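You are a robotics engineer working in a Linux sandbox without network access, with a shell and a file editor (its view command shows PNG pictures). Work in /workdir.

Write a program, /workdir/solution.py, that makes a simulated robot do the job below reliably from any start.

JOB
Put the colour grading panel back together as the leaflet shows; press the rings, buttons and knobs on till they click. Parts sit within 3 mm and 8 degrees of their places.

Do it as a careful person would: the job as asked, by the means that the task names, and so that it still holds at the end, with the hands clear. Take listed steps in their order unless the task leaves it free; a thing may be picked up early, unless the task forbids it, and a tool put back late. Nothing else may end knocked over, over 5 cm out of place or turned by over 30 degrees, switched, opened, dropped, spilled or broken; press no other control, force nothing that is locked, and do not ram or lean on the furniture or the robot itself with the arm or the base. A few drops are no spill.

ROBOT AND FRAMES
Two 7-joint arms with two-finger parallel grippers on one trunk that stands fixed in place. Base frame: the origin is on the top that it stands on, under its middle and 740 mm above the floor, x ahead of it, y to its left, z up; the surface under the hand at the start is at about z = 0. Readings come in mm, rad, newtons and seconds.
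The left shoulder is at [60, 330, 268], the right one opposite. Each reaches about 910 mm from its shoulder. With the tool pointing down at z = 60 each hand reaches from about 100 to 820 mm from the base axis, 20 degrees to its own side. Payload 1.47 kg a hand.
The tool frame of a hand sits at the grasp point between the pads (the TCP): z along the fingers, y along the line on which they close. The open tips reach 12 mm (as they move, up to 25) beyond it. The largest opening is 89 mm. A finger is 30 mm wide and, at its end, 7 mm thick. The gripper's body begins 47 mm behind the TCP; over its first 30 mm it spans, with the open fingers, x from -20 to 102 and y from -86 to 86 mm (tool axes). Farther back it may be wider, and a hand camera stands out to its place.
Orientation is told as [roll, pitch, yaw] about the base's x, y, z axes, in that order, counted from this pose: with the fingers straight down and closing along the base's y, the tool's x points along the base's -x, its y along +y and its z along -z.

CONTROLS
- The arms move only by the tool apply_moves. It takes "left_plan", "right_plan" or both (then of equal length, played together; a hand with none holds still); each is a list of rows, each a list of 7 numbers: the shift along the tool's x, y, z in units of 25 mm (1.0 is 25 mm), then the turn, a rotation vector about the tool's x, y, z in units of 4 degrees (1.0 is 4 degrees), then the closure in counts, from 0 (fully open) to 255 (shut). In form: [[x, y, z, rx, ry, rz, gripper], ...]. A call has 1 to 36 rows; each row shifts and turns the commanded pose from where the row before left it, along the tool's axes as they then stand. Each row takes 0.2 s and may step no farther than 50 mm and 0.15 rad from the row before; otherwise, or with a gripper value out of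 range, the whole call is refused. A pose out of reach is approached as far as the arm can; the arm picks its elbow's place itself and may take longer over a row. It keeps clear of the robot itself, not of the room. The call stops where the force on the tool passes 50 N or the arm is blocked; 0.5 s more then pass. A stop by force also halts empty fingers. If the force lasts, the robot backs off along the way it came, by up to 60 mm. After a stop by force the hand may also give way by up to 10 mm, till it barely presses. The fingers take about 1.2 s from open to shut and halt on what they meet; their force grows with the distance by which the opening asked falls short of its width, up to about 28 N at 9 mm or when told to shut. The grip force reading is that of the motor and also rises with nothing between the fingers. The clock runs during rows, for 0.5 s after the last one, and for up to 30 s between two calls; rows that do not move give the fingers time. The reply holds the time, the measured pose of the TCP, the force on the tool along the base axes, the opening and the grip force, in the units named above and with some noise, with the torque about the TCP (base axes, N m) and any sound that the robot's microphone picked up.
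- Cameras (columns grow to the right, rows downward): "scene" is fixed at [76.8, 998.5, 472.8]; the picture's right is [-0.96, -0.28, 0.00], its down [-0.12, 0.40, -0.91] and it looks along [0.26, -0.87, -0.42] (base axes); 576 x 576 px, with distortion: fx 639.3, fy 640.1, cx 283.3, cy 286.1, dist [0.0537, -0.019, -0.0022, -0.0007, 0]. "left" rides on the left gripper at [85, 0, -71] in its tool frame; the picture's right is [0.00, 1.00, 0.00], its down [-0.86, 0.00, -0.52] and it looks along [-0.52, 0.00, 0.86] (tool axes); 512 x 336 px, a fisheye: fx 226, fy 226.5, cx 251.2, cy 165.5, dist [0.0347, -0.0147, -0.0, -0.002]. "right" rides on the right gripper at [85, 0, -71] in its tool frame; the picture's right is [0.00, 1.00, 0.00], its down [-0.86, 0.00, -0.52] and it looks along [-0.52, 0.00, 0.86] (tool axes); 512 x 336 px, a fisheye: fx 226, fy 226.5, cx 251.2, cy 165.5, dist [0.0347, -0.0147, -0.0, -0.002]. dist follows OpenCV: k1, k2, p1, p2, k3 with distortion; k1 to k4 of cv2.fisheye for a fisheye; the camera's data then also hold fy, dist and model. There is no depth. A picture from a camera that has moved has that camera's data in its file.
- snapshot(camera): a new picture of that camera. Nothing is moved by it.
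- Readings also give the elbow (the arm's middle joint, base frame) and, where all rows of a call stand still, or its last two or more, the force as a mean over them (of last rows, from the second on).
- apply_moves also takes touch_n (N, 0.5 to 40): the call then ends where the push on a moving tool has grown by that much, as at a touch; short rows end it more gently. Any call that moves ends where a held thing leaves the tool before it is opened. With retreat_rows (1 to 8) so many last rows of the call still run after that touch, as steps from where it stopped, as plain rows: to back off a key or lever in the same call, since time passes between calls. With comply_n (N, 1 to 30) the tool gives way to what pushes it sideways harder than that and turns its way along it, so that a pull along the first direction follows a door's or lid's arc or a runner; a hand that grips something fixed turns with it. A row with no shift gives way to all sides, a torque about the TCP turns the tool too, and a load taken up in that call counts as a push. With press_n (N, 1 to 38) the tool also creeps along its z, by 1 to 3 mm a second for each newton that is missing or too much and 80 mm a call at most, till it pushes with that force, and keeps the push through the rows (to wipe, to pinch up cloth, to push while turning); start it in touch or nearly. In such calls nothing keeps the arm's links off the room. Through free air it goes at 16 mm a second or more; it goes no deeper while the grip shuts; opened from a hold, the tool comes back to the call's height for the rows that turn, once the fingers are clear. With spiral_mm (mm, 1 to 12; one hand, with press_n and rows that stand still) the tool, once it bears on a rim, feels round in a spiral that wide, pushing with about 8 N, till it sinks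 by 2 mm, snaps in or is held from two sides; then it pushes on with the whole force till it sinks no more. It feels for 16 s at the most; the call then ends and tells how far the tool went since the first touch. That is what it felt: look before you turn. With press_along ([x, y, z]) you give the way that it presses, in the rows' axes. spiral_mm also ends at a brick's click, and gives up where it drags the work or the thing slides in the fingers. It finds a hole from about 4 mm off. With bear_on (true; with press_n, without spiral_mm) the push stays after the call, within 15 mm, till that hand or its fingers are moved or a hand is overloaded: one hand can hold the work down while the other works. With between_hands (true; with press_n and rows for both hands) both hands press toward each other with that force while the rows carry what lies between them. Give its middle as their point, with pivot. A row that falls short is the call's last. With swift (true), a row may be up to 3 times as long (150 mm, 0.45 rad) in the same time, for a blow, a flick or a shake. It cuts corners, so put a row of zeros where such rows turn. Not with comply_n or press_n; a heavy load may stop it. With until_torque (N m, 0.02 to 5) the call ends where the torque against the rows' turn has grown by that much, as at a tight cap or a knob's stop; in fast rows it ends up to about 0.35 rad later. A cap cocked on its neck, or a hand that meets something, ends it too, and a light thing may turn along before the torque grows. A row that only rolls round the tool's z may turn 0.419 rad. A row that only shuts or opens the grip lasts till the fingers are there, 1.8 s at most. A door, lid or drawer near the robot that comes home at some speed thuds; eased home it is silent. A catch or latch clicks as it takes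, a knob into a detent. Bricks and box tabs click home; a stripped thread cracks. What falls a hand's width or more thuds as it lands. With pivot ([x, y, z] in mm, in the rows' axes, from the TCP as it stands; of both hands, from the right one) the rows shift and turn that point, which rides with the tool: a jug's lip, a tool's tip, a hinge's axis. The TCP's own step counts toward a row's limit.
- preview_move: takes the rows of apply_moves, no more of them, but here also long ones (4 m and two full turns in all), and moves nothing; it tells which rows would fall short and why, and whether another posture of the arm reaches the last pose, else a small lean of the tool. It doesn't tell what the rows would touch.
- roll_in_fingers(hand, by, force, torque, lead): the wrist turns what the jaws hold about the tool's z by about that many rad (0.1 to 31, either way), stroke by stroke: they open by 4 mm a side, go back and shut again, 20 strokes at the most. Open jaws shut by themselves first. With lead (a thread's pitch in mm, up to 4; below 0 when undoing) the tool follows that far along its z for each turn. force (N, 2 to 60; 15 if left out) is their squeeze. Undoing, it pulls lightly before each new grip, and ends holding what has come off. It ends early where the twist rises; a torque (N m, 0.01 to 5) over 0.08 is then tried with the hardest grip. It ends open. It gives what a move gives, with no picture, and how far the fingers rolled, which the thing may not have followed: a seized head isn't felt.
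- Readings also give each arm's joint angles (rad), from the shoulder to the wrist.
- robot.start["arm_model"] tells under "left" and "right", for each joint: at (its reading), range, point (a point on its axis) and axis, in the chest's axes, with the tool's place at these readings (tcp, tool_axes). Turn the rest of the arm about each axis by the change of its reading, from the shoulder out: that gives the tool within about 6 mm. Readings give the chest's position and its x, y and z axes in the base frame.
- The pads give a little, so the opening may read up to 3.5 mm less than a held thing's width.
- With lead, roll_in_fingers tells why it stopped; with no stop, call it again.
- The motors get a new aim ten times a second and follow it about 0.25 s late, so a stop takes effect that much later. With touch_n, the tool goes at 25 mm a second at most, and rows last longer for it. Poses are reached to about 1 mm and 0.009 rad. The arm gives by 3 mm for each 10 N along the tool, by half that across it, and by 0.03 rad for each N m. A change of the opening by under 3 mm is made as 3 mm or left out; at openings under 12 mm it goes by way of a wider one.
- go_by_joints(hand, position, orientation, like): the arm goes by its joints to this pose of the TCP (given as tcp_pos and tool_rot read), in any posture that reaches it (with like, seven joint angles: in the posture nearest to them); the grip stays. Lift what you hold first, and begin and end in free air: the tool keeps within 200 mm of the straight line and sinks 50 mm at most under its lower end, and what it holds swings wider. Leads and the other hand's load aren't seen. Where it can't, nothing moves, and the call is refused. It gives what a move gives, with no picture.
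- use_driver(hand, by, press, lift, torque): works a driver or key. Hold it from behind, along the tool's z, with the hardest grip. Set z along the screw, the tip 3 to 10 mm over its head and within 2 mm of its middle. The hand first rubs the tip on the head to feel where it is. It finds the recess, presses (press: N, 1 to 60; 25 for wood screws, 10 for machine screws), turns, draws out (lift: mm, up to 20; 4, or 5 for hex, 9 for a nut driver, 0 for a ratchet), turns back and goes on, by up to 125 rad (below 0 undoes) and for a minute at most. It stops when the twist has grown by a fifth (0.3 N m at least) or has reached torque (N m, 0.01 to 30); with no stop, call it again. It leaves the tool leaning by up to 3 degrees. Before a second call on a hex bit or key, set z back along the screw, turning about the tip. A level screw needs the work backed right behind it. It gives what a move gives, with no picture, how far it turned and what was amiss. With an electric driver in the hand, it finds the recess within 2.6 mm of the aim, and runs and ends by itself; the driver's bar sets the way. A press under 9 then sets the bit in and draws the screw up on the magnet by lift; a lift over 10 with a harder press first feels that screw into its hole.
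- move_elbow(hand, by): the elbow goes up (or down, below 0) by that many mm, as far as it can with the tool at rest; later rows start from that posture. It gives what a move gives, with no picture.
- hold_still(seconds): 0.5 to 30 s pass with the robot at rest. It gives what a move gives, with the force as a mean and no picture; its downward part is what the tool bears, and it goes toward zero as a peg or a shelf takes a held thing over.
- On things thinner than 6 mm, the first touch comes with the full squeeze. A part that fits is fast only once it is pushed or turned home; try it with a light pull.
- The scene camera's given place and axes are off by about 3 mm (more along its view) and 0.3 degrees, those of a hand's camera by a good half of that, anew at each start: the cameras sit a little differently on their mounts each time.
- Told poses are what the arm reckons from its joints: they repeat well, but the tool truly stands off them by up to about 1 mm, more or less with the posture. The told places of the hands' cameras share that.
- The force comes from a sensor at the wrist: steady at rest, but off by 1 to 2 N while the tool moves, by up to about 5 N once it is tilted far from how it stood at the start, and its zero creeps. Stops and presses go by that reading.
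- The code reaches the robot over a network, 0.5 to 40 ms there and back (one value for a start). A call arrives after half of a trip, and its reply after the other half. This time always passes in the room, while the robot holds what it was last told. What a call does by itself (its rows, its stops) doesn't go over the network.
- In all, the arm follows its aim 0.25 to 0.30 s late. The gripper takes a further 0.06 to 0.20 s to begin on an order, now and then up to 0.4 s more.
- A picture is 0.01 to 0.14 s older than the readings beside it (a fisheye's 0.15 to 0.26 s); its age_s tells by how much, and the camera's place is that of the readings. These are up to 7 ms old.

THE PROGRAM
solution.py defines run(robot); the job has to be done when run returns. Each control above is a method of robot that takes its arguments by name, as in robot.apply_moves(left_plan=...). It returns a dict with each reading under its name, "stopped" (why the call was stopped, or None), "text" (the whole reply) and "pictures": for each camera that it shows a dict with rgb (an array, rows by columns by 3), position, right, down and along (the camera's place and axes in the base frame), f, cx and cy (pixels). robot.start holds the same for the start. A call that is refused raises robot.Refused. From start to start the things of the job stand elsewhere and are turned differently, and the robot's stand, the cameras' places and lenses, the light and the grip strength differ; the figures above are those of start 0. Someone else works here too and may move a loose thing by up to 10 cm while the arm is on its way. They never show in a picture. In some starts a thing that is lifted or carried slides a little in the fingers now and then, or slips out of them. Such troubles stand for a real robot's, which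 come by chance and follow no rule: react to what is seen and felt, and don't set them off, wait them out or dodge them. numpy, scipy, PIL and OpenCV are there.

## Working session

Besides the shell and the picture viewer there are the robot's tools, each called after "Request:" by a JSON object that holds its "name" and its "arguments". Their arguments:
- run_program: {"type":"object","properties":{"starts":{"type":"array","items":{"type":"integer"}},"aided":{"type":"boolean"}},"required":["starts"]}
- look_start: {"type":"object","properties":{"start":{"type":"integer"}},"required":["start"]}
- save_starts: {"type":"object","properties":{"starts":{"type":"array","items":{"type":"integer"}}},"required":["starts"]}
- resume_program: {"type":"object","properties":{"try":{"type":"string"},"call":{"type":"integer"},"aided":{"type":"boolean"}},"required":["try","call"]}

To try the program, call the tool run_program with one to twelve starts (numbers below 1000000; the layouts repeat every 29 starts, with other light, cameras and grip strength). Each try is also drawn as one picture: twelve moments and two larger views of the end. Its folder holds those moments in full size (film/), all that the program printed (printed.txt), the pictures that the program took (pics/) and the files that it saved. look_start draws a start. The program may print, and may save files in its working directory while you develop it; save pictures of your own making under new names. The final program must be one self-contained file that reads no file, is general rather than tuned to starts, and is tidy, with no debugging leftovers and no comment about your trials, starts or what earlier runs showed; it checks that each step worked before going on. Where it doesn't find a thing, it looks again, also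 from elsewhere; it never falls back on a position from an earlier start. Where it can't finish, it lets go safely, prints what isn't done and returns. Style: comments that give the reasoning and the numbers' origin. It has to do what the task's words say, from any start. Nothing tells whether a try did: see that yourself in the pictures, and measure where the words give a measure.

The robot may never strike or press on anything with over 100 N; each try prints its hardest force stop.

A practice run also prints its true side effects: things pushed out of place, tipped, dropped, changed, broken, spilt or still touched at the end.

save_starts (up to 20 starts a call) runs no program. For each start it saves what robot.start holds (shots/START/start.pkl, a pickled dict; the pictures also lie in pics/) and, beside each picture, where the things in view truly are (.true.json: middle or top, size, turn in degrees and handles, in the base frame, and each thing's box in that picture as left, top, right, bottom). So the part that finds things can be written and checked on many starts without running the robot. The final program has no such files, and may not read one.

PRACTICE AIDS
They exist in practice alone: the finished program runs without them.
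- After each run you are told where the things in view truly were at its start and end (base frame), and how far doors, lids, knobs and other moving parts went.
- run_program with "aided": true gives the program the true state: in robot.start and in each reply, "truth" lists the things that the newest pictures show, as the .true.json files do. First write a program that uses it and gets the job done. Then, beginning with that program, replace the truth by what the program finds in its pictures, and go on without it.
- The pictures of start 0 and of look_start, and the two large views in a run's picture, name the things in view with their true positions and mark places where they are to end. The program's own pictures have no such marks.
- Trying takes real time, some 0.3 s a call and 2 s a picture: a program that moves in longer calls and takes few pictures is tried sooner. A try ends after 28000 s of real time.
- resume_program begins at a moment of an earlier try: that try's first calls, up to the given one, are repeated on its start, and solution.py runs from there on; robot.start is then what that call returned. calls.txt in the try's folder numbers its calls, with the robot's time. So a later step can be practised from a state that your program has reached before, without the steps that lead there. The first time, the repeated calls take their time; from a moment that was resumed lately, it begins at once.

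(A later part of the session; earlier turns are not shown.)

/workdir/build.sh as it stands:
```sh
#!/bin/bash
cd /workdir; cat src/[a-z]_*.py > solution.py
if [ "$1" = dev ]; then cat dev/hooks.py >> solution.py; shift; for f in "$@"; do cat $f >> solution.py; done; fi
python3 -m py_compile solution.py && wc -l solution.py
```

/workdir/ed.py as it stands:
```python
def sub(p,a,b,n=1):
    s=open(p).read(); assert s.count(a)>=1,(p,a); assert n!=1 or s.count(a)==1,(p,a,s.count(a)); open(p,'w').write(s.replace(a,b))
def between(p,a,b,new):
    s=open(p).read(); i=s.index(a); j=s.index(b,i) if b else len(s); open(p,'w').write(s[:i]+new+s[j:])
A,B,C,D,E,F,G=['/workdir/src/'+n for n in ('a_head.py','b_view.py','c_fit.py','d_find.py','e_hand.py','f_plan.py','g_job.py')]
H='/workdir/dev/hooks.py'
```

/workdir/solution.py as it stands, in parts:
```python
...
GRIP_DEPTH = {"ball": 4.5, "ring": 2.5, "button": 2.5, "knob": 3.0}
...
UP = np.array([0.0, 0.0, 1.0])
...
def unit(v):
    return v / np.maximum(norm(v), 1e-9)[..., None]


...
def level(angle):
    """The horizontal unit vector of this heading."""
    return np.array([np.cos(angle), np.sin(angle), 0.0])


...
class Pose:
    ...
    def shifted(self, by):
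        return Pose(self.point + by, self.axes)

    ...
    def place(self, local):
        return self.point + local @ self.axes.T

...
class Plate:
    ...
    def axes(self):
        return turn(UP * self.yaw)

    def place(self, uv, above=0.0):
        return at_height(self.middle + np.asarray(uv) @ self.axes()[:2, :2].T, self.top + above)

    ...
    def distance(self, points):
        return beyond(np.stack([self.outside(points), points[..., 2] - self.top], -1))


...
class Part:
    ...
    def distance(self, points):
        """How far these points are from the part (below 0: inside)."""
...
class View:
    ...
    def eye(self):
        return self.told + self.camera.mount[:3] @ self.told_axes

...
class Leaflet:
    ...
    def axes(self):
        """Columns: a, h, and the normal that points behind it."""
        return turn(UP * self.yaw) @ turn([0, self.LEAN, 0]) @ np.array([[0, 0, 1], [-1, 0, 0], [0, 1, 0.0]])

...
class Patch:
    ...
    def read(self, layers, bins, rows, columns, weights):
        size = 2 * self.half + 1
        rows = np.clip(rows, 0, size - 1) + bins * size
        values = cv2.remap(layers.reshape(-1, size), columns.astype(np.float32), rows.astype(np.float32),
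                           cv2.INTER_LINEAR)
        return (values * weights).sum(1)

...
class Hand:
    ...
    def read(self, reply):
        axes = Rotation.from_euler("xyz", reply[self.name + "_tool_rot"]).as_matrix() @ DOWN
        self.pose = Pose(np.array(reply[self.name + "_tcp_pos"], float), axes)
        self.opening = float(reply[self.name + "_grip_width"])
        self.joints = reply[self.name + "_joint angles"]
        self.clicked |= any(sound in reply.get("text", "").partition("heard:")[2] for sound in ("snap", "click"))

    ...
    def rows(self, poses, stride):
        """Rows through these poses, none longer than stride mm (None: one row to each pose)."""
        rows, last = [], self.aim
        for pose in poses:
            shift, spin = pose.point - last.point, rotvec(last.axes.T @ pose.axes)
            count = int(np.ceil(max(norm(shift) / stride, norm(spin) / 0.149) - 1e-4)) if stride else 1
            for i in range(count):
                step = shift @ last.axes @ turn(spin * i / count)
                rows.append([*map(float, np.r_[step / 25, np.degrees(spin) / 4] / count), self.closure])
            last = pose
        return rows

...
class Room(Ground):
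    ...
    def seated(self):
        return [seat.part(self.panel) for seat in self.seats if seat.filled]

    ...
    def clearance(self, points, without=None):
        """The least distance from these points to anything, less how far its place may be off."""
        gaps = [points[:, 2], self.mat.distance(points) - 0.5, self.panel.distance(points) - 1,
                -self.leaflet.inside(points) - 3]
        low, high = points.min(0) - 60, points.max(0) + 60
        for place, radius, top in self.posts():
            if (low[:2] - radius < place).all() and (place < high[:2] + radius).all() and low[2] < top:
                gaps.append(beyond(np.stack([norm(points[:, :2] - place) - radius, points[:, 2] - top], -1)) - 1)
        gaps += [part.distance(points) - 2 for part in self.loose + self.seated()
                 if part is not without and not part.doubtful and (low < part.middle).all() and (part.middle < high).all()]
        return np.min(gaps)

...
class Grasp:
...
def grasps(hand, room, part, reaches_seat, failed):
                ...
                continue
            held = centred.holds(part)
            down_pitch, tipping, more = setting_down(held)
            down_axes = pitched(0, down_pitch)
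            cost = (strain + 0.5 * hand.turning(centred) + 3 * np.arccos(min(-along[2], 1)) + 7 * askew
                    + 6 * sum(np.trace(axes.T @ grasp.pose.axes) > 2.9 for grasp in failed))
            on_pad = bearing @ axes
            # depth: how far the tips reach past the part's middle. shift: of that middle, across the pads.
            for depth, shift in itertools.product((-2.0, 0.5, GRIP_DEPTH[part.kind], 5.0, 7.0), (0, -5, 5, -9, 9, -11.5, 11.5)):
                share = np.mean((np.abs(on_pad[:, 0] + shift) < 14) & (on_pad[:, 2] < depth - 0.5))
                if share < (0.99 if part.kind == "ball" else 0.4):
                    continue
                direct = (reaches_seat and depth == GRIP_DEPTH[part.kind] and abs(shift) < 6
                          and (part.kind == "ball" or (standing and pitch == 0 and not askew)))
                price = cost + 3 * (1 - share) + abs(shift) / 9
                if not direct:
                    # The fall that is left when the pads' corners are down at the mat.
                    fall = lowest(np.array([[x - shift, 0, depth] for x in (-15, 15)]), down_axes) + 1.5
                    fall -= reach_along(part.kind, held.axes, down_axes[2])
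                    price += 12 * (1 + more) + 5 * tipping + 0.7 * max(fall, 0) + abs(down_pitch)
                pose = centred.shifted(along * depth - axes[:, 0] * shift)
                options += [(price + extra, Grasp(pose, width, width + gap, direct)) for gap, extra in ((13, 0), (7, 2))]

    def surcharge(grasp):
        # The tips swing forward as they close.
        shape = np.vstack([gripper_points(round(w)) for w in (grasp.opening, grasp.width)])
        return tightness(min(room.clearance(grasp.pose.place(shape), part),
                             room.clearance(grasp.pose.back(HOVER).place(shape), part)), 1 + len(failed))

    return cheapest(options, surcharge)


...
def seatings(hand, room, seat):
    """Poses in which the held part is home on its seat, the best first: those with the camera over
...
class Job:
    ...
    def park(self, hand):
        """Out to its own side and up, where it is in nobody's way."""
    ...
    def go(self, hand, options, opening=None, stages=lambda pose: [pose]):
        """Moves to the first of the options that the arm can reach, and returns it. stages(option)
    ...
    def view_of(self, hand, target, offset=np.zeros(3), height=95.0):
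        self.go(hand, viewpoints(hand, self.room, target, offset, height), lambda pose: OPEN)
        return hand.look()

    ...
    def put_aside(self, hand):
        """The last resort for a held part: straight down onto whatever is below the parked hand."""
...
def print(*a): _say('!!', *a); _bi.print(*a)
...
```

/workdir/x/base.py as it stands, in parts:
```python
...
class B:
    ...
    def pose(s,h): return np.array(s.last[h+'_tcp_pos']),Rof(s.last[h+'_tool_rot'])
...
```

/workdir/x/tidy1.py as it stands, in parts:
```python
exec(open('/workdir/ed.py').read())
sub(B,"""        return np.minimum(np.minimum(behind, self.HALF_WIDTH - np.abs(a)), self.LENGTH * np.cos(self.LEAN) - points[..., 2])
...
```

```bash
cd /workdir; sed -n 1,300p src/g_job.py
```

```text
# ---------------------------------------------------------------- the job
SHAPES = {"ball": "ball", "ring": "ring", "button": "small", "knob": "small"}
# Where the TCP stands for the survey, 200 mm up with the camera ahead of it: each view takes in
# about 300 by 400 mm well, and they overlap.
SURVEY = {"left": [(235, 480), (455, 480), (455, 240), (235, 240)],
          "right": [(235, -240), (235, -480), (455, -480), (455, -240), (455, 0), (235, 0)]}


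class Job:
    def __init__(self, robot):
        self.robot = robot
        self.left, self.right = self.hands = Hand(robot, "left"), Hand(robot, "right")
        self.seats = [Seat(kind, colour, uv) for kind in KIT for colour, uv in zip(KIT[kind], SEATS[kind])]
        self.room = None
        self.blanks = []       # spots that turned out to be no part

    # ------------------------------------------------------------ getting about
    def other(self, hand):
        return self.left if hand is self.right else self.right

    def park(self, hand):
        """Out to its own side and up, where it is in nobody's way."""
        if hand.parked:
            return
        rest, upright = hand.facing_out(260, 520, 260), hand.facing_out(440, 600, 300)
        raised = hand.aim.shifted(UP * max(200 - hand.aim.point[2], 0))
        hand.want_opening(OPEN)
        hand.move([raised] + hand.sweep(raised, rest), exact=False)
        askew = norm(hand.pose.point - rest.point) > 20 or max(np.abs(hand.joints[2:5:2])) > 0.3
        if askew and not hand.unwind(rest):
            # The shoulder has flipped over. It can turn back only where the upper arm stands upright.
            hand.move(hand.sweep(hand.aim, upright), exact=False)
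            hand.unwind(upright)
            hand.move(hand.sweep(hand.aim, rest), exact=False)
        hand.parked = True

    def go(self, hand, options, opening=None, stages=lambda pose: [pose]):
        """Moves to the first of the options that the arm can reach, and returns it. stages(option)
        gives the pose to go to now, and those that have to be in reach after it."""
        self.park(self.other(hand))
        if hand.wound_up():
            self.park(hand)
        opening = (lambda option: hand.opening) if opening is None else opening
        barred = []
        for option in options:
            goal, *later = stages(option)
            if any(norm(goal.point - pose.point) < 20 and np.trace(goal.axes.T @ pose.axes) > 2.99 for pose in barred):
                continue
            route = self.room.route(hand, goal, opening(option))
            if route and hand.can_follow(route + later):
                hand.want_opening(opening(option))
                hand.move(route)
                return option
            barred.append(goal)
            if len(barred) == 50:
                break
        raise NoWay(hand)

    def view_of(self, hand, target, offset=np.zeros(3), height=95.0):
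        self.go(hand, viewpoints(hand, self.room, target, offset, height), lambda pose: OPEN)
        return hand.look()

    # ------------------------------------------------------------ the survey
    def sweep_table(self, hand, places, height=200.0):
        self.park(self.other(hand))
        hand.want_opening(OPEN)
        views = []
        for place in places:
            raised = hand.aim.shifted(UP * max(height - hand.aim.point[2], 0))
            hand.move([raised] + hand.sweep(raised, Pose(at_height(place, height), attitude(np.pi))), exact=False)
            views.append(hand.look())
        return views

    def calibrate(self, hand, survey):
        """Fits the hand's camera mount to the panel's labels, seen with the hand turned both ways."""
        middle, views = self.room.panel.place((0, 0)), []
        for twist in (1.2, -1.2):
            poses = [Pose(at_height(middle - axes[:, 0] * 40, 130.0), axes) for axes in
                     (attitude(hand.outward(Pose(middle, DOWN)) + twist * share) for share in (1, 0.6, 0.2))]
            self.go(hand, poses)
            views.append(hand.look())
        panel, agreed = settle_panel(self.room.panel, views + survey, (4, 2), camera=hand.camera)
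        if agreed < 8:
            raise Trouble("the panel's labels don't agree with its place")
        self.room.panel = panel

    def read_plan(self):
        """Takes the colour of each seat from the leaflet's picture "from above"."""
        leaflet = self.room.leaflet
        for (back, height), hand in itertools.product(((90, 150.0), (130, 120.0)), (self.right, self.left)):
            with contextlib.suppress(Trouble):
                views = [self.view_of(hand, leaflet.place(leaflet.PLAN + (aside, 0)), -level(leaflet.yaw) * back, height)
                         for aside in (45, -45)]
                if plan := read_leaflet(views, find_leaflet(views, self.room.mat) or leaflet):
                    for seat, colour in zip(self.seats, itertools.chain(*plan.values())):
                        seat.colour = colour
                    return
        raise Trouble("the leaflet's colours can't be made out")

    def survey(self, height):
        """Finds the mat, the panel, the leaflet and the parts, and tunes both cameras."""
        views = {hand: self.sweep_table(hand, SURVEY[hand.name], height) for hand in self.hands}
        for hand in self.hands:
            hand.camera.balance(views[hand])
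        every = views[self.left] + views[self.right]
        mat, panel = find_mat(every), find_panel(every)
        leaflet = mat and find_leaflet(every, mat)
        if not (leaflet and panel):
            raise Trouble("the mat, the panel or the leaflet is not to be found")
        self.room = Room(mat, panel, leaflet, self.seats)
        self.calibrate(self.right, views[self.right])
        self.read_plan()
        self.calibrate(self.left, views[self.left])
        self.room.mat = fit_mat_edges(mat, every, 8)
        self.note_parts(every)
        # A ball may lie on its stand; a stand without its ball shows as a round spot that is no part.
        self.room.stands = [part.middle for part in self.room.loose if part.kind == "ball" and
                            self.room.mat.outside(part.middle) < -20] + find_stands(every, self.room)

    def note_parts(self, views, on_panel=False):
        """Replaces what is known of the loose parts by what these views show, where they show it well."""
        room = self.room
        spots = round_spots(views, room, False)
        if on_panel:
            # Round a ball, a ring shows by its brightness better than by its outline.
            spots += [(0.5, "ring", seat.part(room.panel).middle) for seat in room.empty_seats("ring", "silver")
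                      if self.shows(seat, views)] + round_spots(views, room, True)
        found = find_parts(spots, views, room)
        if on_panel and sum(part.kind == "ring" for part in found) < len(room.empty_seats("ring", "silver")):
            found = find_parts(spots + spots_by_panel(room.panel), views, room)
        sunk = self.balls_in_wells(views) if on_panel else []
        found = sunk + [part for part in found if not any(overlap(part, ball) for ball in sunk) and (
            part.promise > 0.6 or all(norm((part.middle - blank)[:2]) > 10 for blank in self.blanks))]
        kept = [old for old in room.loose
                if not any(view.steepness(old.middle) > 0.85 for view in best_views(views, old.middle, 1))
                and not any(overlap(old, part) and part.promise > min(old.promise, 0.6) for part in found)]
        room.loose = kept + [part for part in found if not any(overlap(old, part) for old in kept)]

    def balls_in_wells(self, views):
        """Balls that have fallen into a well. Their outline is hidden there, so their colour has to
        tell; white, which is told by brightness alone, is tried last."""
        wells = sorted((s for s in self.seats if s.kind == "ball" and not s.filled), key=lambda s: s.colour not in HUES)
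        balls = []
        for well in wells:
            shown = (seat for seat in (Seat("ball", s.colour, well.uv) for s in wells) if self.shows(seat, views))
            if seat := next(shown, None):
                balls.append(seat.part(self.room.panel))
                balls[-1].promise = 1.5
        return balls

    # ------------------------------------------------------------ finding a part again
    def look_over(self, point):
        hand = min(self.hands, key=lambda hand: hand.radius(point))
        with contextlib.suppress(Trouble):
            self.note_parts([self.view_of(hand, at_height(point, MAT_TOP), height=150.0)], on_panel=True)

    def accounted_for(self, seat):
        """Whether a clear enough loose part is known for every empty seat like this one."""
        known = sum((part.kind, part.colour) == (seat.kind, seat.colour) and part.promise > 0.47 for part in self.room.loose)
        return known >= len(self.room.empty_seats(seat.kind, seat.colour))

    def hunt(self, seat, place):
        """Looks for a part where it went missing, then all round: it may be 100 mm off, or have rolled."""
        for offset in [np.zeros(3)] + [level(a) * 110 for a in np.arange(4) * np.pi / 2]:
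            self.look_over(place + offset)
            if self.accounted_for(seat):
                return

    def searches(self, seat):
        """Ever wider searches of the whole table; yields after each."""
        hands = self.hands if SIZE[seat.kind][0] > 20 else self.hands[::-1]
        for hand in hands:
            self.note_parts(self.sweep_table(hand, SURVEY[hand.name]), on_panel=True)
            yield True
        self.blanks.clear()
        for hand, x, y in itertools.product(hands, (130, 330, 530, -10), (90, 270, 450, 630)):
            self.look_over(np.array([x, y * hand.side, 0.0]))
            yield True

    def candidates(self, seat):
        """The loose things that may be this seat's part, the likeliest first."""
        def rating(part):
            if (part.kind, part.colour) == (seat.kind, seat.colour):
                # One that has dropped onto the panel is in the way of the others.
                in_the_way = part.promise > 0.6 and self.room.panel.outside(part.middle) < 0
                return part.promise + 0.3 * part.examined + in_the_way
            pale = part.colour in ("white", "silver")
            alike = (seat.kind, seat.colour) in kinds_for(SHAPES[part.kind], "pale" if pale else part.colour)
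            return 0.5 * min(part.promise, 0.7) - 0.3 * part.share if alike and not part.examined else -1

        return sorted((part for part in self.room.loose if rating(part) > 0), key=rating, reverse=True)

    # ------------------------------------------------------------ picking
    def replace(self, old, new):
        self.room.loose = [part for part in self.room.loose if part is not old and not (new and overlap(part, new))]
        if new:
            new.promise, new.examined = max(old.promise, 0.45 + new.share), True
            self.room.loose.append(new)
        return new

    def give_up_on(self, part):
        self.blanks.append(part.middle)
        self.replace(part, None)

    def side_offset(self, hand, part, count):
        """From where to take the next look at a part: at a lying one along its axis, first from the
        end that the mat's rim leaves free; at others from changing sides."""
        toward = at_height(unit(part.axes[:2, 2]), 0.0) if 0.2 < part.tilt() < 2.9 else level(count * 2.1)
        toward = toward * (-1) ** (count - 1)
        if abs(part.axes[2, 2]) >= 0.6:
            return toward * 70

        def openness(way):
            free = self.room.height(part.middle + 20 * way) < part.middle[2] - 4
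            return (free * min(abs(self.room.mat.outside(part.middle + 20 * way)), 9)
                    + min(hand.radius(part.middle + 130 * way), 300) / 50)

        return max((toward, -toward), key=openness) * 130 * (-1) ** (count - 1)

    def examine(self, hand, part):
        """Looks at a part from close by until its kind and pose are clear. None if it isn't there."""
        room, views, fit, offset = self.room, [], None, np.zeros(3)
        for count in range(1, 5):
            guess = fit if fit and fit.share > 0.1 else part
            views.append(self.view_of(hand, guess.middle, offset))
            fit = identify(SHAPES[part.kind], guess.middle, 9 if count > 1 else 12, views, room)
            if fit is None or fit.share < least_share(fit, room) - 0.08 * (count == 1):
                fit = None
                break
            # One view will do for a part that stands clearly upright on the mat or the table.
            plain = fit.share > 0.2 and fit.tilt() < 0.02 and fit.lead > 5 and room.panel.outside(fit.middle) > 0
            if turn_top_out(fit) and (plain or count > 2 or (count == 2 and fit.share > 0.1)):
                break
            offset = self.side_offset(hand, fit, count)
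        if fit is None or any(overlap(fit, seated) for seated in room.seated() if seated.kind == fit.kind):
            self.give_up_on(part)
            if part.promise > 0.55:
                raise Missing(part, part.middle, "is no longer where it was")
            return None
        self.replace(part, fit)
        # What was only seen from afar beside it may be nothing, and must then not bar a grasp.
        for other in room.loose:
            near = best_views(views, other.middle, 2)
            if near and not other.examined and norm(other.middle - fit.middle) < 60:
                again = identify(SHAPES[other.kind], other.middle, 6, near, room)
                other.doubtful = again is None or again.share < least_share(again, room) or overlap(again, fit)
        return fit

    def reaches(self, hand, seat):
        return 215 < hand.radius(self.room.panel.place(seat.uv)) < 680

    def hand_for(self, part, seat, shunned):
        """The hand that takes a part: if it can, one that also reaches the seat. shunned is the hand
        that last found no way."""
        def cost(hand):
            reach = hand.radius(part.middle)
            awkward = (reach > 640 or self.other(hand).radius(part.middle) < 230
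                       or (part.middle[0] < 150 and part.middle[1] * hand.side < 0))
            return (reach + 60 * hand.parked + 1000 * (not self.reaches(hand, seat)) + 2000 * awkward
                    + 4000 * (hand is shunned) + 8000 * (reach > 730))

        return min(self.hands, key=cost)

    def pick(self, hand, part, seat, failed):
        """Takes the examined part and lifts it. Returns the grasp."""
        def choices():
            return grasps(hand, self.room, part, self.reaches(hand, seat), failed)

        for _ in range(4):
            grasp = self.go(hand, choices(), lambda g: g.opening, lambda g: [g.pose.back(HOVER), g.pose])
            # The way here may have left the elbow elsewhere than its preview had it.
            if not hand.can_follow([grasp.pose]):
                continue
            # From here the part is seen closest, and a last time before the fingers come down on it.
            view = hand.look()
            now = fit_part(part.kind, part.colour, part.middle, 6, [view], self.room)
            # In the gripper's shadow a pale part hardly shows; an empty spot gives less than -0.1.
            if now.share < min(part.share - 0.3, -0.08):
                self.replace(part, None)
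                raise Missing(part, part.middle, "is no longer where it was")
            # One view tells only what is across its line of sight.
            joint = fit_part(part.kind, part.colour, part.middle, 4, [view] + part.views, self.room)
            if norm(np.cross(now.middle - joint.middle, unit(view.eye - part.middle))) < 2.5 or now.share < 0.15:
                now = joint
                turn_top_out(now)
                same = not differ(part.kind, (part.middle, part.axes), (now.middle, now.axes))
            elif (middle := perch(part, now)) is not None:
                now.middle, now.axes, same = middle, part.axes, True
            else:
                self.replace(part, now)
                raise Trouble(f"the {part.colour} {part.kind} has moved")
            shift, part = now.middle - part.middle, self.replace(part, now)
            if same:
                break
        else:
            raise Trouble(f"no grasp of the {part.colour} {part.kind} bears a second look")
        goal = grasp.pose.shifted(shift)
        failed.append(grasp)
        if norm(shift) > 1:
            hand.move([goal.back(HOVER - 10)])
```

```bash
cd /workdir; sed -n 301,600p src/g_job.py
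```

```text
        short = hand.feel(goal) * norm(hand.pose.point - goal.point)
        if short > 6:
            raise Trouble("the fingers didn't get down beside the part")
        if short > 1.5:
            # The pads are beside the part all the same, and can take it to a better place.
            hand.move([hand.aim.back(0.5)], exact=False)
        hand.set_opening(0)
        if hand.opening < 4:
            self.give_up_on(part)
            raise Missing(part, part.middle, "wasn't between the fingers")
        if not 2 * SIZE[part.kind][1] - 3 < hand.opening < grasp.width + 3:
            raise Trouble(f"the fingers closed to {hand.opening:.1f} mm, not on the {part.kind}")
        grasp.direct &= short < 1.5 and hand.opening > grasp.width - 3
        failed.pop()
        # The fingers centre the part and square it up.
        held = hand.aim.holds(part)
        held.middle[1] = 0.0
        if held.kind != "ball":
            square = np.abs(held.axes[1]).argmax() if held.kind == "button" or abs(held.axes[1, 2]) > 0.7 else None
            borne = unit(held.axes[1] * [1, 1, 0]) if square is None else np.eye(3)[square] * np.sign(held.axes[1, square])
            held.axes = turn(swing(held.axes @ borne, np.array([0, 1.0, 0]))) @ held.axes
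        hand.held = held
        self.room.loose.remove(part)
        lifted = hand.aim.back(8).shifted(UP * 12)
        if self.room.panel.outside(part.middle) > 0:
            hand.move([lifted], exact=False)
        elif hand.feel(lifted, 6, 2):
            self.room.loose.append(self.let_go(hand))
            raise Trouble(f"the {part.colour} {part.kind} is fast on the panel")
        return grasp

    def pick_from_well(self, hand, ball):
        """The collar keeps the tips 10 mm above a sunk ball's middle, where it is 39 mm wide and
        slopes by 27 degrees: the rubber pads still hold it there."""
        well = Seat("ball", ball.colour, self.room.panel.local(ball.middle))
        pose = self.go(hand, seatings(hand, self.room, well), lambda pose: 54, lambda pose: [pose.shifted(UP * 50), pose])
        self.sight_panel(hand, hand.look())
        ball = well.part(self.room.panel)
        hand.feel(Pose(at_height(ball.middle, POSTS["ring"][1] + 1.5 + tip_reach(39)), pose.axes))
        hand.set_opening(0)
        if hand.opening < 30:
            raise Missing(ball, ball.middle, "wasn't between the fingers")
        hand.held = hand.aim.holds(ball)
        hand.move([hand.aim.shifted(UP * 35)], exact=False)

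    def let_go(self, hand, gap=12):
        """Opens the fingers a little and lifts them clear. Returns the part as it was held."""
        part, hand.held = hand.pose.carries(hand.held), None
        hand.set_opening(hand.opening + gap)
        hand.move([hand.aim.shifted(UP * 28)], exact=False)
        return part

    def set_down(self, hand, seat):
        """Sets the held part down on a free spot of the mat, upright if it can, to take it anew."""
        taker = hand if self.reaches(hand, seat) else self.other(hand)
        spots = free_spots(hand, self.room, taker, self.room.panel.place(seat.uv))
        pose = self.go(hand, spots, stages=lambda pose: [pose.shifted(UP * 20), pose])
        # A ring stays standing on its rim only if it is let go in touch.
        hand.feel(pose.shifted(-UP * (3 if hand.held.kind == "ring" else 0.5)), 3.5, 1.5)
        part = self.let_go(hand, 14)
        part.middle[2], part.promise = MAT_TOP + reach_along(part.kind, part.axes, UP), 1.5
        self.room.loose.append(part)

    # ------------------------------------------------------------ seating
    def sight_panel(self, hand, view):
        """Corrects the panel's place by the labels in this view, which also takes out the error
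        that the arm has in this posture. False if they don't fit."""
        cover = self.room.seated() + ([hand.pose.carries(hand.held)] if hand.held else [])
        for slacks in ((2.5, 1.5), (10, 2)):
            panel, agreed = settle_panel(self.room.panel, [view], slacks, cover)
            if agreed >= 2:
                self.room.panel = panel
                return True
        return False

    def find_panel_again(self, hand):
        """From straight above its middle, and if it has been moved far, from all round."""
        middle = self.room.panel.place((0, 20))
        if self.sight_panel(hand, self.view_of(hand, middle, height=120.0)):
            return
        places = [(x, np.clip(middle[1] + y, *sorted((-150 * hand.side, 480 * hand.side))))
                  for x, y in ((270, -100), (440, -100), (440, 100), (270, 100))]
        panel = find_panel(self.sweep_table(hand, places, 170.0))
        if not panel:
            raise Trouble("the panel is not to be found")
        self.room.panel = panel

    def insert(self, hand, seat):
        """Carries the held part to its seat and puts it on. False if it has to be taken anew."""
        kind = seat.kind
        # How far above home the part is when it can first touch; for a ball, when the tips are
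        # 1.5 mm over the collar.
        first_touch = (POSTS["ring"][1] + 1.5 + GRIP_DEPTH[kind] if kind == "ball"
                       else POSTS[kind][1] + SIZE[kind][1]) - SEATED[kind]
        for last_try in (False, True):
            pose = self.go(hand, seatings(hand, self.room, seat),
                           stages=lambda pose: [pose.shifted(UP * (first_touch + 18)), pose])
            view = hand.look()
            if self.sight_panel(hand, view) or last_try:
                break
            self.find_panel_again(hand)
        if has_slid(hand.held, view):
            return False
        axes = pose.axes
        if kind == "button":
            yaw = yaw_and_lean(axes)[0]
            axes = attitude(yaw + wrap(4 * (self.room.panel.yaw - yaw)) / 4)
        home = Pose(seat.part(self.room.panel).middle - axes @ hand.held.middle, axes)

        def above():
            return hand.pose.point[2] - home.point[2]

        hand.move([home.shifted(UP * (first_touch + 16))])
        hand.clicked = False
        if hand.feel(home.shifted(UP * (first_touch if kind == "ball" else -3)), 5, 1.5) and above() > first_touch + 5:
            raise Missing(seat, home.point, "meets something on its seat")
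        if not hand.clicked and (kind in ("button", "knob") or (kind == "ring" and above() > 3)):
            # A ring slides in the fingers before it clicks, so it is only worked onto its collar.
            hand.work_in(12 if kind == "ring" else 20)
            if not hand.clicked and above() > first_touch / 2 + 0.7:
                hand.move([hand.aim.shifted(UP * 25)], exact=False)
                return False
        place = hand.pose.carries(hand.held).middle
        self.let_go(hand)
        seat.clicked = kind != "ball" and (hand.clicked or self.press_home(hand, seat, place))
        seat.filled = self.shows(seat, [hand.look()]) if kind == "ball" else seat.clicked
        if not seat.filled:
            raise Missing(seat, place, "isn't home")
        return True

    def press_home(self, hand, seat, place):
        """Presses on the top of a part that is on its seat but hasn't clicked: on a ring with a
        finger on each side of the ball, else with the fingers shut."""
        opening = 41 if seat.kind == "ring" else 0
        axes = attitude(yaw_and_lean(hand.aim.axes)[0])
        top = Pose(at_height(place, SEATED[seat.kind] + 1.5 + SIZE[seat.kind][1] + tip_reach(opening)), axes)
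        hand.move([top.shifted(UP * 16)])
        hand.set_opening(opening)
        hand.clicked = False
        for newtons in (25, 33):
            if not hand.clicked:
                hand.move([top.shifted(UP * 3)])
                hand.press(newtons)
                hand.move([hand.aim.shifted(UP * 15)], exact=False)
        return hand.clicked

    def shows(self, seat, views):
        """Whether the views show this seat's colour where its part's top should be. White and
        silver have to be clearly brighter than the panel round them."""
        part = seat.part(self.room.panel)
        top = part.middle + UP * SIZE[seat.kind][1] * (0.8 if seat.kind == "ball" else 1)
        radii = {"ball": (4, 9), "ring": (23, 25)}.get(seat.kind, (6, 7))
        for view in best_views(views, top, 2):
            colours = samples_round(top, radii, [view])
            panel = samples_round(self.room.panel.place(np.array(seat.uv) * 0.8), (25, 35), [view])
            if len(colours) < 24 or not len(panel):
                continue
            if seat.colour in HUES:
                if colour_at(top, radii, [view], [seat.colour]) == seat.colour:
                    return True
            elif np.percentile(colours, 35) > 1.35 * np.percentile(panel, 30):
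                return True
        return False

    def put_aside(self, hand):
        """The last resort for a held part: straight down onto whatever is below the parked hand."""
        with contextlib.suppress(Trouble):
            self.park(hand)
        height = self.room.height(hand.aim.point)
        hand.move([Pose(at_height(hand.aim.point, height + 75), hand.aim.axes)], exact=False)
        hand.feel(Pose(at_height(hand.aim.point, height + 15), hand.aim.axes), 4, 2)
        part = self.let_go(hand, 14)
        part.promise = 1.5
        self.room.loose.append(part)

    def recover(self, hand, seat):
        """After a mishap: gets the hand clear, with nothing in it, and into its usual posture."""
        with contextlib.suppress(Trouble):
            if hand.pose.point[2] < 110:
                hand.set_opening(hand.opening + 12 if hand.opening > 4 else 0)
                hand.move([hand.aim.back(25)], exact=False)
        for step in (lambda: self.set_down(hand, seat), lambda: self.park(hand), lambda: self.set_down(hand, seat),
                     lambda: self.put_aside(hand)):
            with contextlib.suppress(Trouble, self.robot.Refused):
                if hand.held:
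                    step()
        with contextlib.suppress(Trouble, self.robot.Refused):
            self.park(hand)

    def attempt(self, seat, part, failed, shunned):
        """One try with this loose part; it may end with the part set down for a better grasp."""
        hand = self.hand_for(part, seat, shunned)
        if part.kind == "ball" and part.middle[2] == SEATED["ball"]:
            self.replace(part, None)
            if norm(part.middle - seat.part(self.room.panel).middle) < 20:
                seat.filled = True
                return
            self.pick_from_well(hand, part)
            if not (self.reaches(hand, seat) and self.insert(hand, seat)):
                self.set_down(hand, seat)
            return
        part = self.examine(hand, part)
        if not part or (part.kind, part.colour) != (seat.kind, seat.colour):
            return
        for other in self.room.empty_seats(seat.kind, seat.colour):
            if norm(part.middle - other.part(self.room.panel).middle) < 4 and part.tilt() < 0.15:
                # It is on a seat already, and may only need the press.
                self.go(hand, seatings(hand, self.room, other), stages=lambda pose: [pose.shifted(UP * 40), pose])
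                other.filled = other.clicked = self.press_home(hand, other, part.middle) or other.clicked
                if other.filled:
                    self.replace(part, None)
                    return
        if not (self.pick(hand, part, seat, failed).direct and self.insert(hand, seat)):
            self.set_down(hand, seat)

    def fill(self, seat):
        """Gets this seat's part onto it, whatever it takes on the way."""
        failed, searches, shunned, troubles = [], self.searches(seat), None, 0
        for _ in range(40):
            try:
                while not self.candidates(seat):
                    seat.hopeless = seat.hopeless or not next(searches, False)
                    if seat.hopeless:
                        return
                self.attempt(seat, self.candidates(seat)[0], failed, shunned)
                shunned = None
            except (Trouble, self.robot.Refused) as trouble:
                print(f"{seat.colour} {seat.kind}: {trouble}")
                troubles += 1
                if isinstance(trouble, NoWay):
                    shunned = trouble.hand
                for hand in self.hands:
                    if not hand.parked:
                        self.recover(hand, seat)
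                if any(hand.held for hand in self.hands):
                    raise
                if isinstance(trouble, Missing):
                    self.hunt(seat, trouble.place)
            if seat.filled or troubles > 8:
                return

    def inspect(self):
        """Looks over the panel; a seat that doesn't show its part from straight above counts as empty again."""
        def view(point):
            hand = min(self.hands, key=lambda hand: hand.radius(point) + 200 * hand.parked)
            view = self.view_of(hand, point, height=130.0)
            self.sight_panel(hand, view)
            return view

        views = [view(self.room.panel.place((u, 10))) for u in (-85, 85)]
        for seat in self.seats:
            locked_in = seat.kind == "ball" and all(s.filled for s in self.seats if s.uv == seat.uv)
            if seat.filled and not locked_in and not self.shows(seat, views):
                seat.filled = self.shows(seat, [view(self.room.panel.place(seat.uv))])

    def assemble(self):
        try:
            self.survey(200.0)
        except (Trouble, self.robot.Refused) as trouble:
            print(f"Looking again from higher up: {trouble}")
            self.survey(240.0)
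        for step, kind in enumerate(KIT):
            # A second round takes up what has failed or come off before the next step begins.
            for _ in range(2):
                for seat in self.to_do(list(KIT)[:step + 1]):
                    self.fill(seat)
                with contextlib.suppress(Trouble):
                    self.inspect()
                if not any(self.to_do([kind])):
                    break

    def to_do(self, kinds):
        """Yields the empty seats of these kinds. Each kind begins at the end far from where its parts lie,
        so that nothing is carried over a part. A ring would lock its ball out, so it waits for it."""
        for kind in kinds:
            source = np.mean([part.middle for part in self.room.loose if part.kind == kind] or [np.zeros(3)], 0)
            for seat in sorted(self.seats, key=lambda seat: -norm(self.room.panel.place(seat.uv) - source)):
                waits = any(s.kind == "ball" and s.uv == seat.uv and not s.filled for s in self.seats if s is not seat)
                if seat.kind == kind and not seat.filled and not waits:
                    yield seat


def run(robot):
    job = Job(robot)
    try:
        job.assemble()
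    except (Trouble, robot.Refused) as trouble:
        print("Stopped:", trouble)
    for hand in job.hands:
        with contextlib.suppress(Trouble, robot.Refused):
            job.park(hand)
    missing = [f"{seat.colour} {seat.kind}" for seat in job.seats if not seat.filled]
    print("Not done: " + ", ".join(missing) if missing else "The panel is put together.")
```

```bash
cd /workdir; cat > x/tidy2.py <<'EOF'
exec(open('/workdir/ed.py').read())
sub(E,'''        """Rows through these poses, none longer than stride mm (None: one row to each pose)."""
''','''        """Rows through these poses, none longer than stride mm (None: one row to each pose).
        A row may turn by 0.15 rad at the most."""
''')
sub(F,"""        gaps += [part.distance(points) - 2 for part in self.loose + self.seated()
                 if part is not without and not part.doubtful and (low < part.middle).all() and (part.middle < high).all()]
""","""        near = [part for part in self.loose + self.seated() if ((low < part.middle) & (part.middle < high)).all()]
        gaps += [part.distance(points) - 2 for part in near if part is not without and not part.doubtful]
""")
sub(F,"""            for depth, shift in itertools.product((-2.0, 0.5, GRIP_DEPTH[part.kind], 5.0, 7.0), (0, -5, 5, -9, 9, -11.5, 11.5)):
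""","""            for depth, shift in itertools.product((-2.0, 0.5, GRIP_DEPTH[part.kind], 5.0, 7.0),
                                                  (0, -5, 5, -9, 9, -11.5, 11.5)):
""")
sub(F,"""                options += [(price + extra, Grasp(pose, width, width + gap, direct)) for gap, extra in ((13, 0), (7, 2))]
""","""                options += [(price + extra, Grasp(pose, width, width + gap, direct))
                            for gap, extra in ((13, 0), (7, 2))]
""")
sub(G,"""                views = [self.view_of(hand, leaflet.place(leaflet.PLAN + (aside, 0)), -level(leaflet.yaw) * back, height)
                         for aside in (45, -45)]
""","""                views = [self.view_of(hand, target, -level(leaflet.yaw) * back, height)
                         for target in leaflet.place(leaflet.PLAN + [(45, 0), (-45, 0)])]
""")
sub(G,"""        known = sum((part.kind, part.colour) == (seat.kind, seat.colour) and part.promise > 0.47 for part in self.room.loose)
""","""        known = sum((part.kind, part.colour) == (seat.kind, seat.colour) and part.promise > 0.47
                    for part in self.room.loose)
""")
sub(G,"""            square = np.abs(held.axes[1]).argmax() if held.kind == "button" or abs(held.axes[1, 2]) > 0.7 else None
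            borne = unit(held.axes[1] * [1, 1, 0]) if square is None else np.eye(3)[square] * np.sign(held.axes[1, square])
""","""            closing = held.axes[1]
            if held.kind == "button" or abs(closing[2]) > 0.7:
                borne = np.eye(3)[np.abs(closing).argmax()] * np.sign(closing)
            else:
                borne = unit(closing * [1, 1, 0])
""")
sub(G,"""        pose = self.go(hand, seatings(hand, self.room, well), lambda pose: 54, lambda pose: [pose.shifted(UP * 50), pose])
""","""        pose = self.go(hand, seatings(hand, self.room, well), lambda pose: 54,
                       lambda pose: [pose.shifted(UP * 50), pose])
""")
sub(G,"""    except (Trouble, robot.Refused) as trouble:
        print("Stopped:", trouble)
    for hand in job.hands:
        with contextlib.suppress(Trouble, robot.Refused):
            job.park(hand)
""","""    except Exception as trouble:
        # Whatever has gone wrong, the hands still have to be emptied and cleared.
        print(f"Stopped: {trouble!r}")
    for hand in job.hands:
        with contextlib.suppress(Trouble, robot.Refused):
            if hand.held:
                job.put_aside(hand)
            job.park(hand)
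""")
EOF
python3 x/tidy2.py; awk 'length>120 {print FILENAME": "FNR": "$0}' src/*.py; ./build.sh dev; python3 -m pyflakes solution.py 2>&1 | head; python3 - <<'EOF'
import numpy as np
print(np.array([128.3,72.0])+[(45,0),(-45,0)])
EOF
```

```text
2372 solution.py
python3.13: No module named pyflakes
[[173.3  72. ]
 [ 83.3  72. ]]
```

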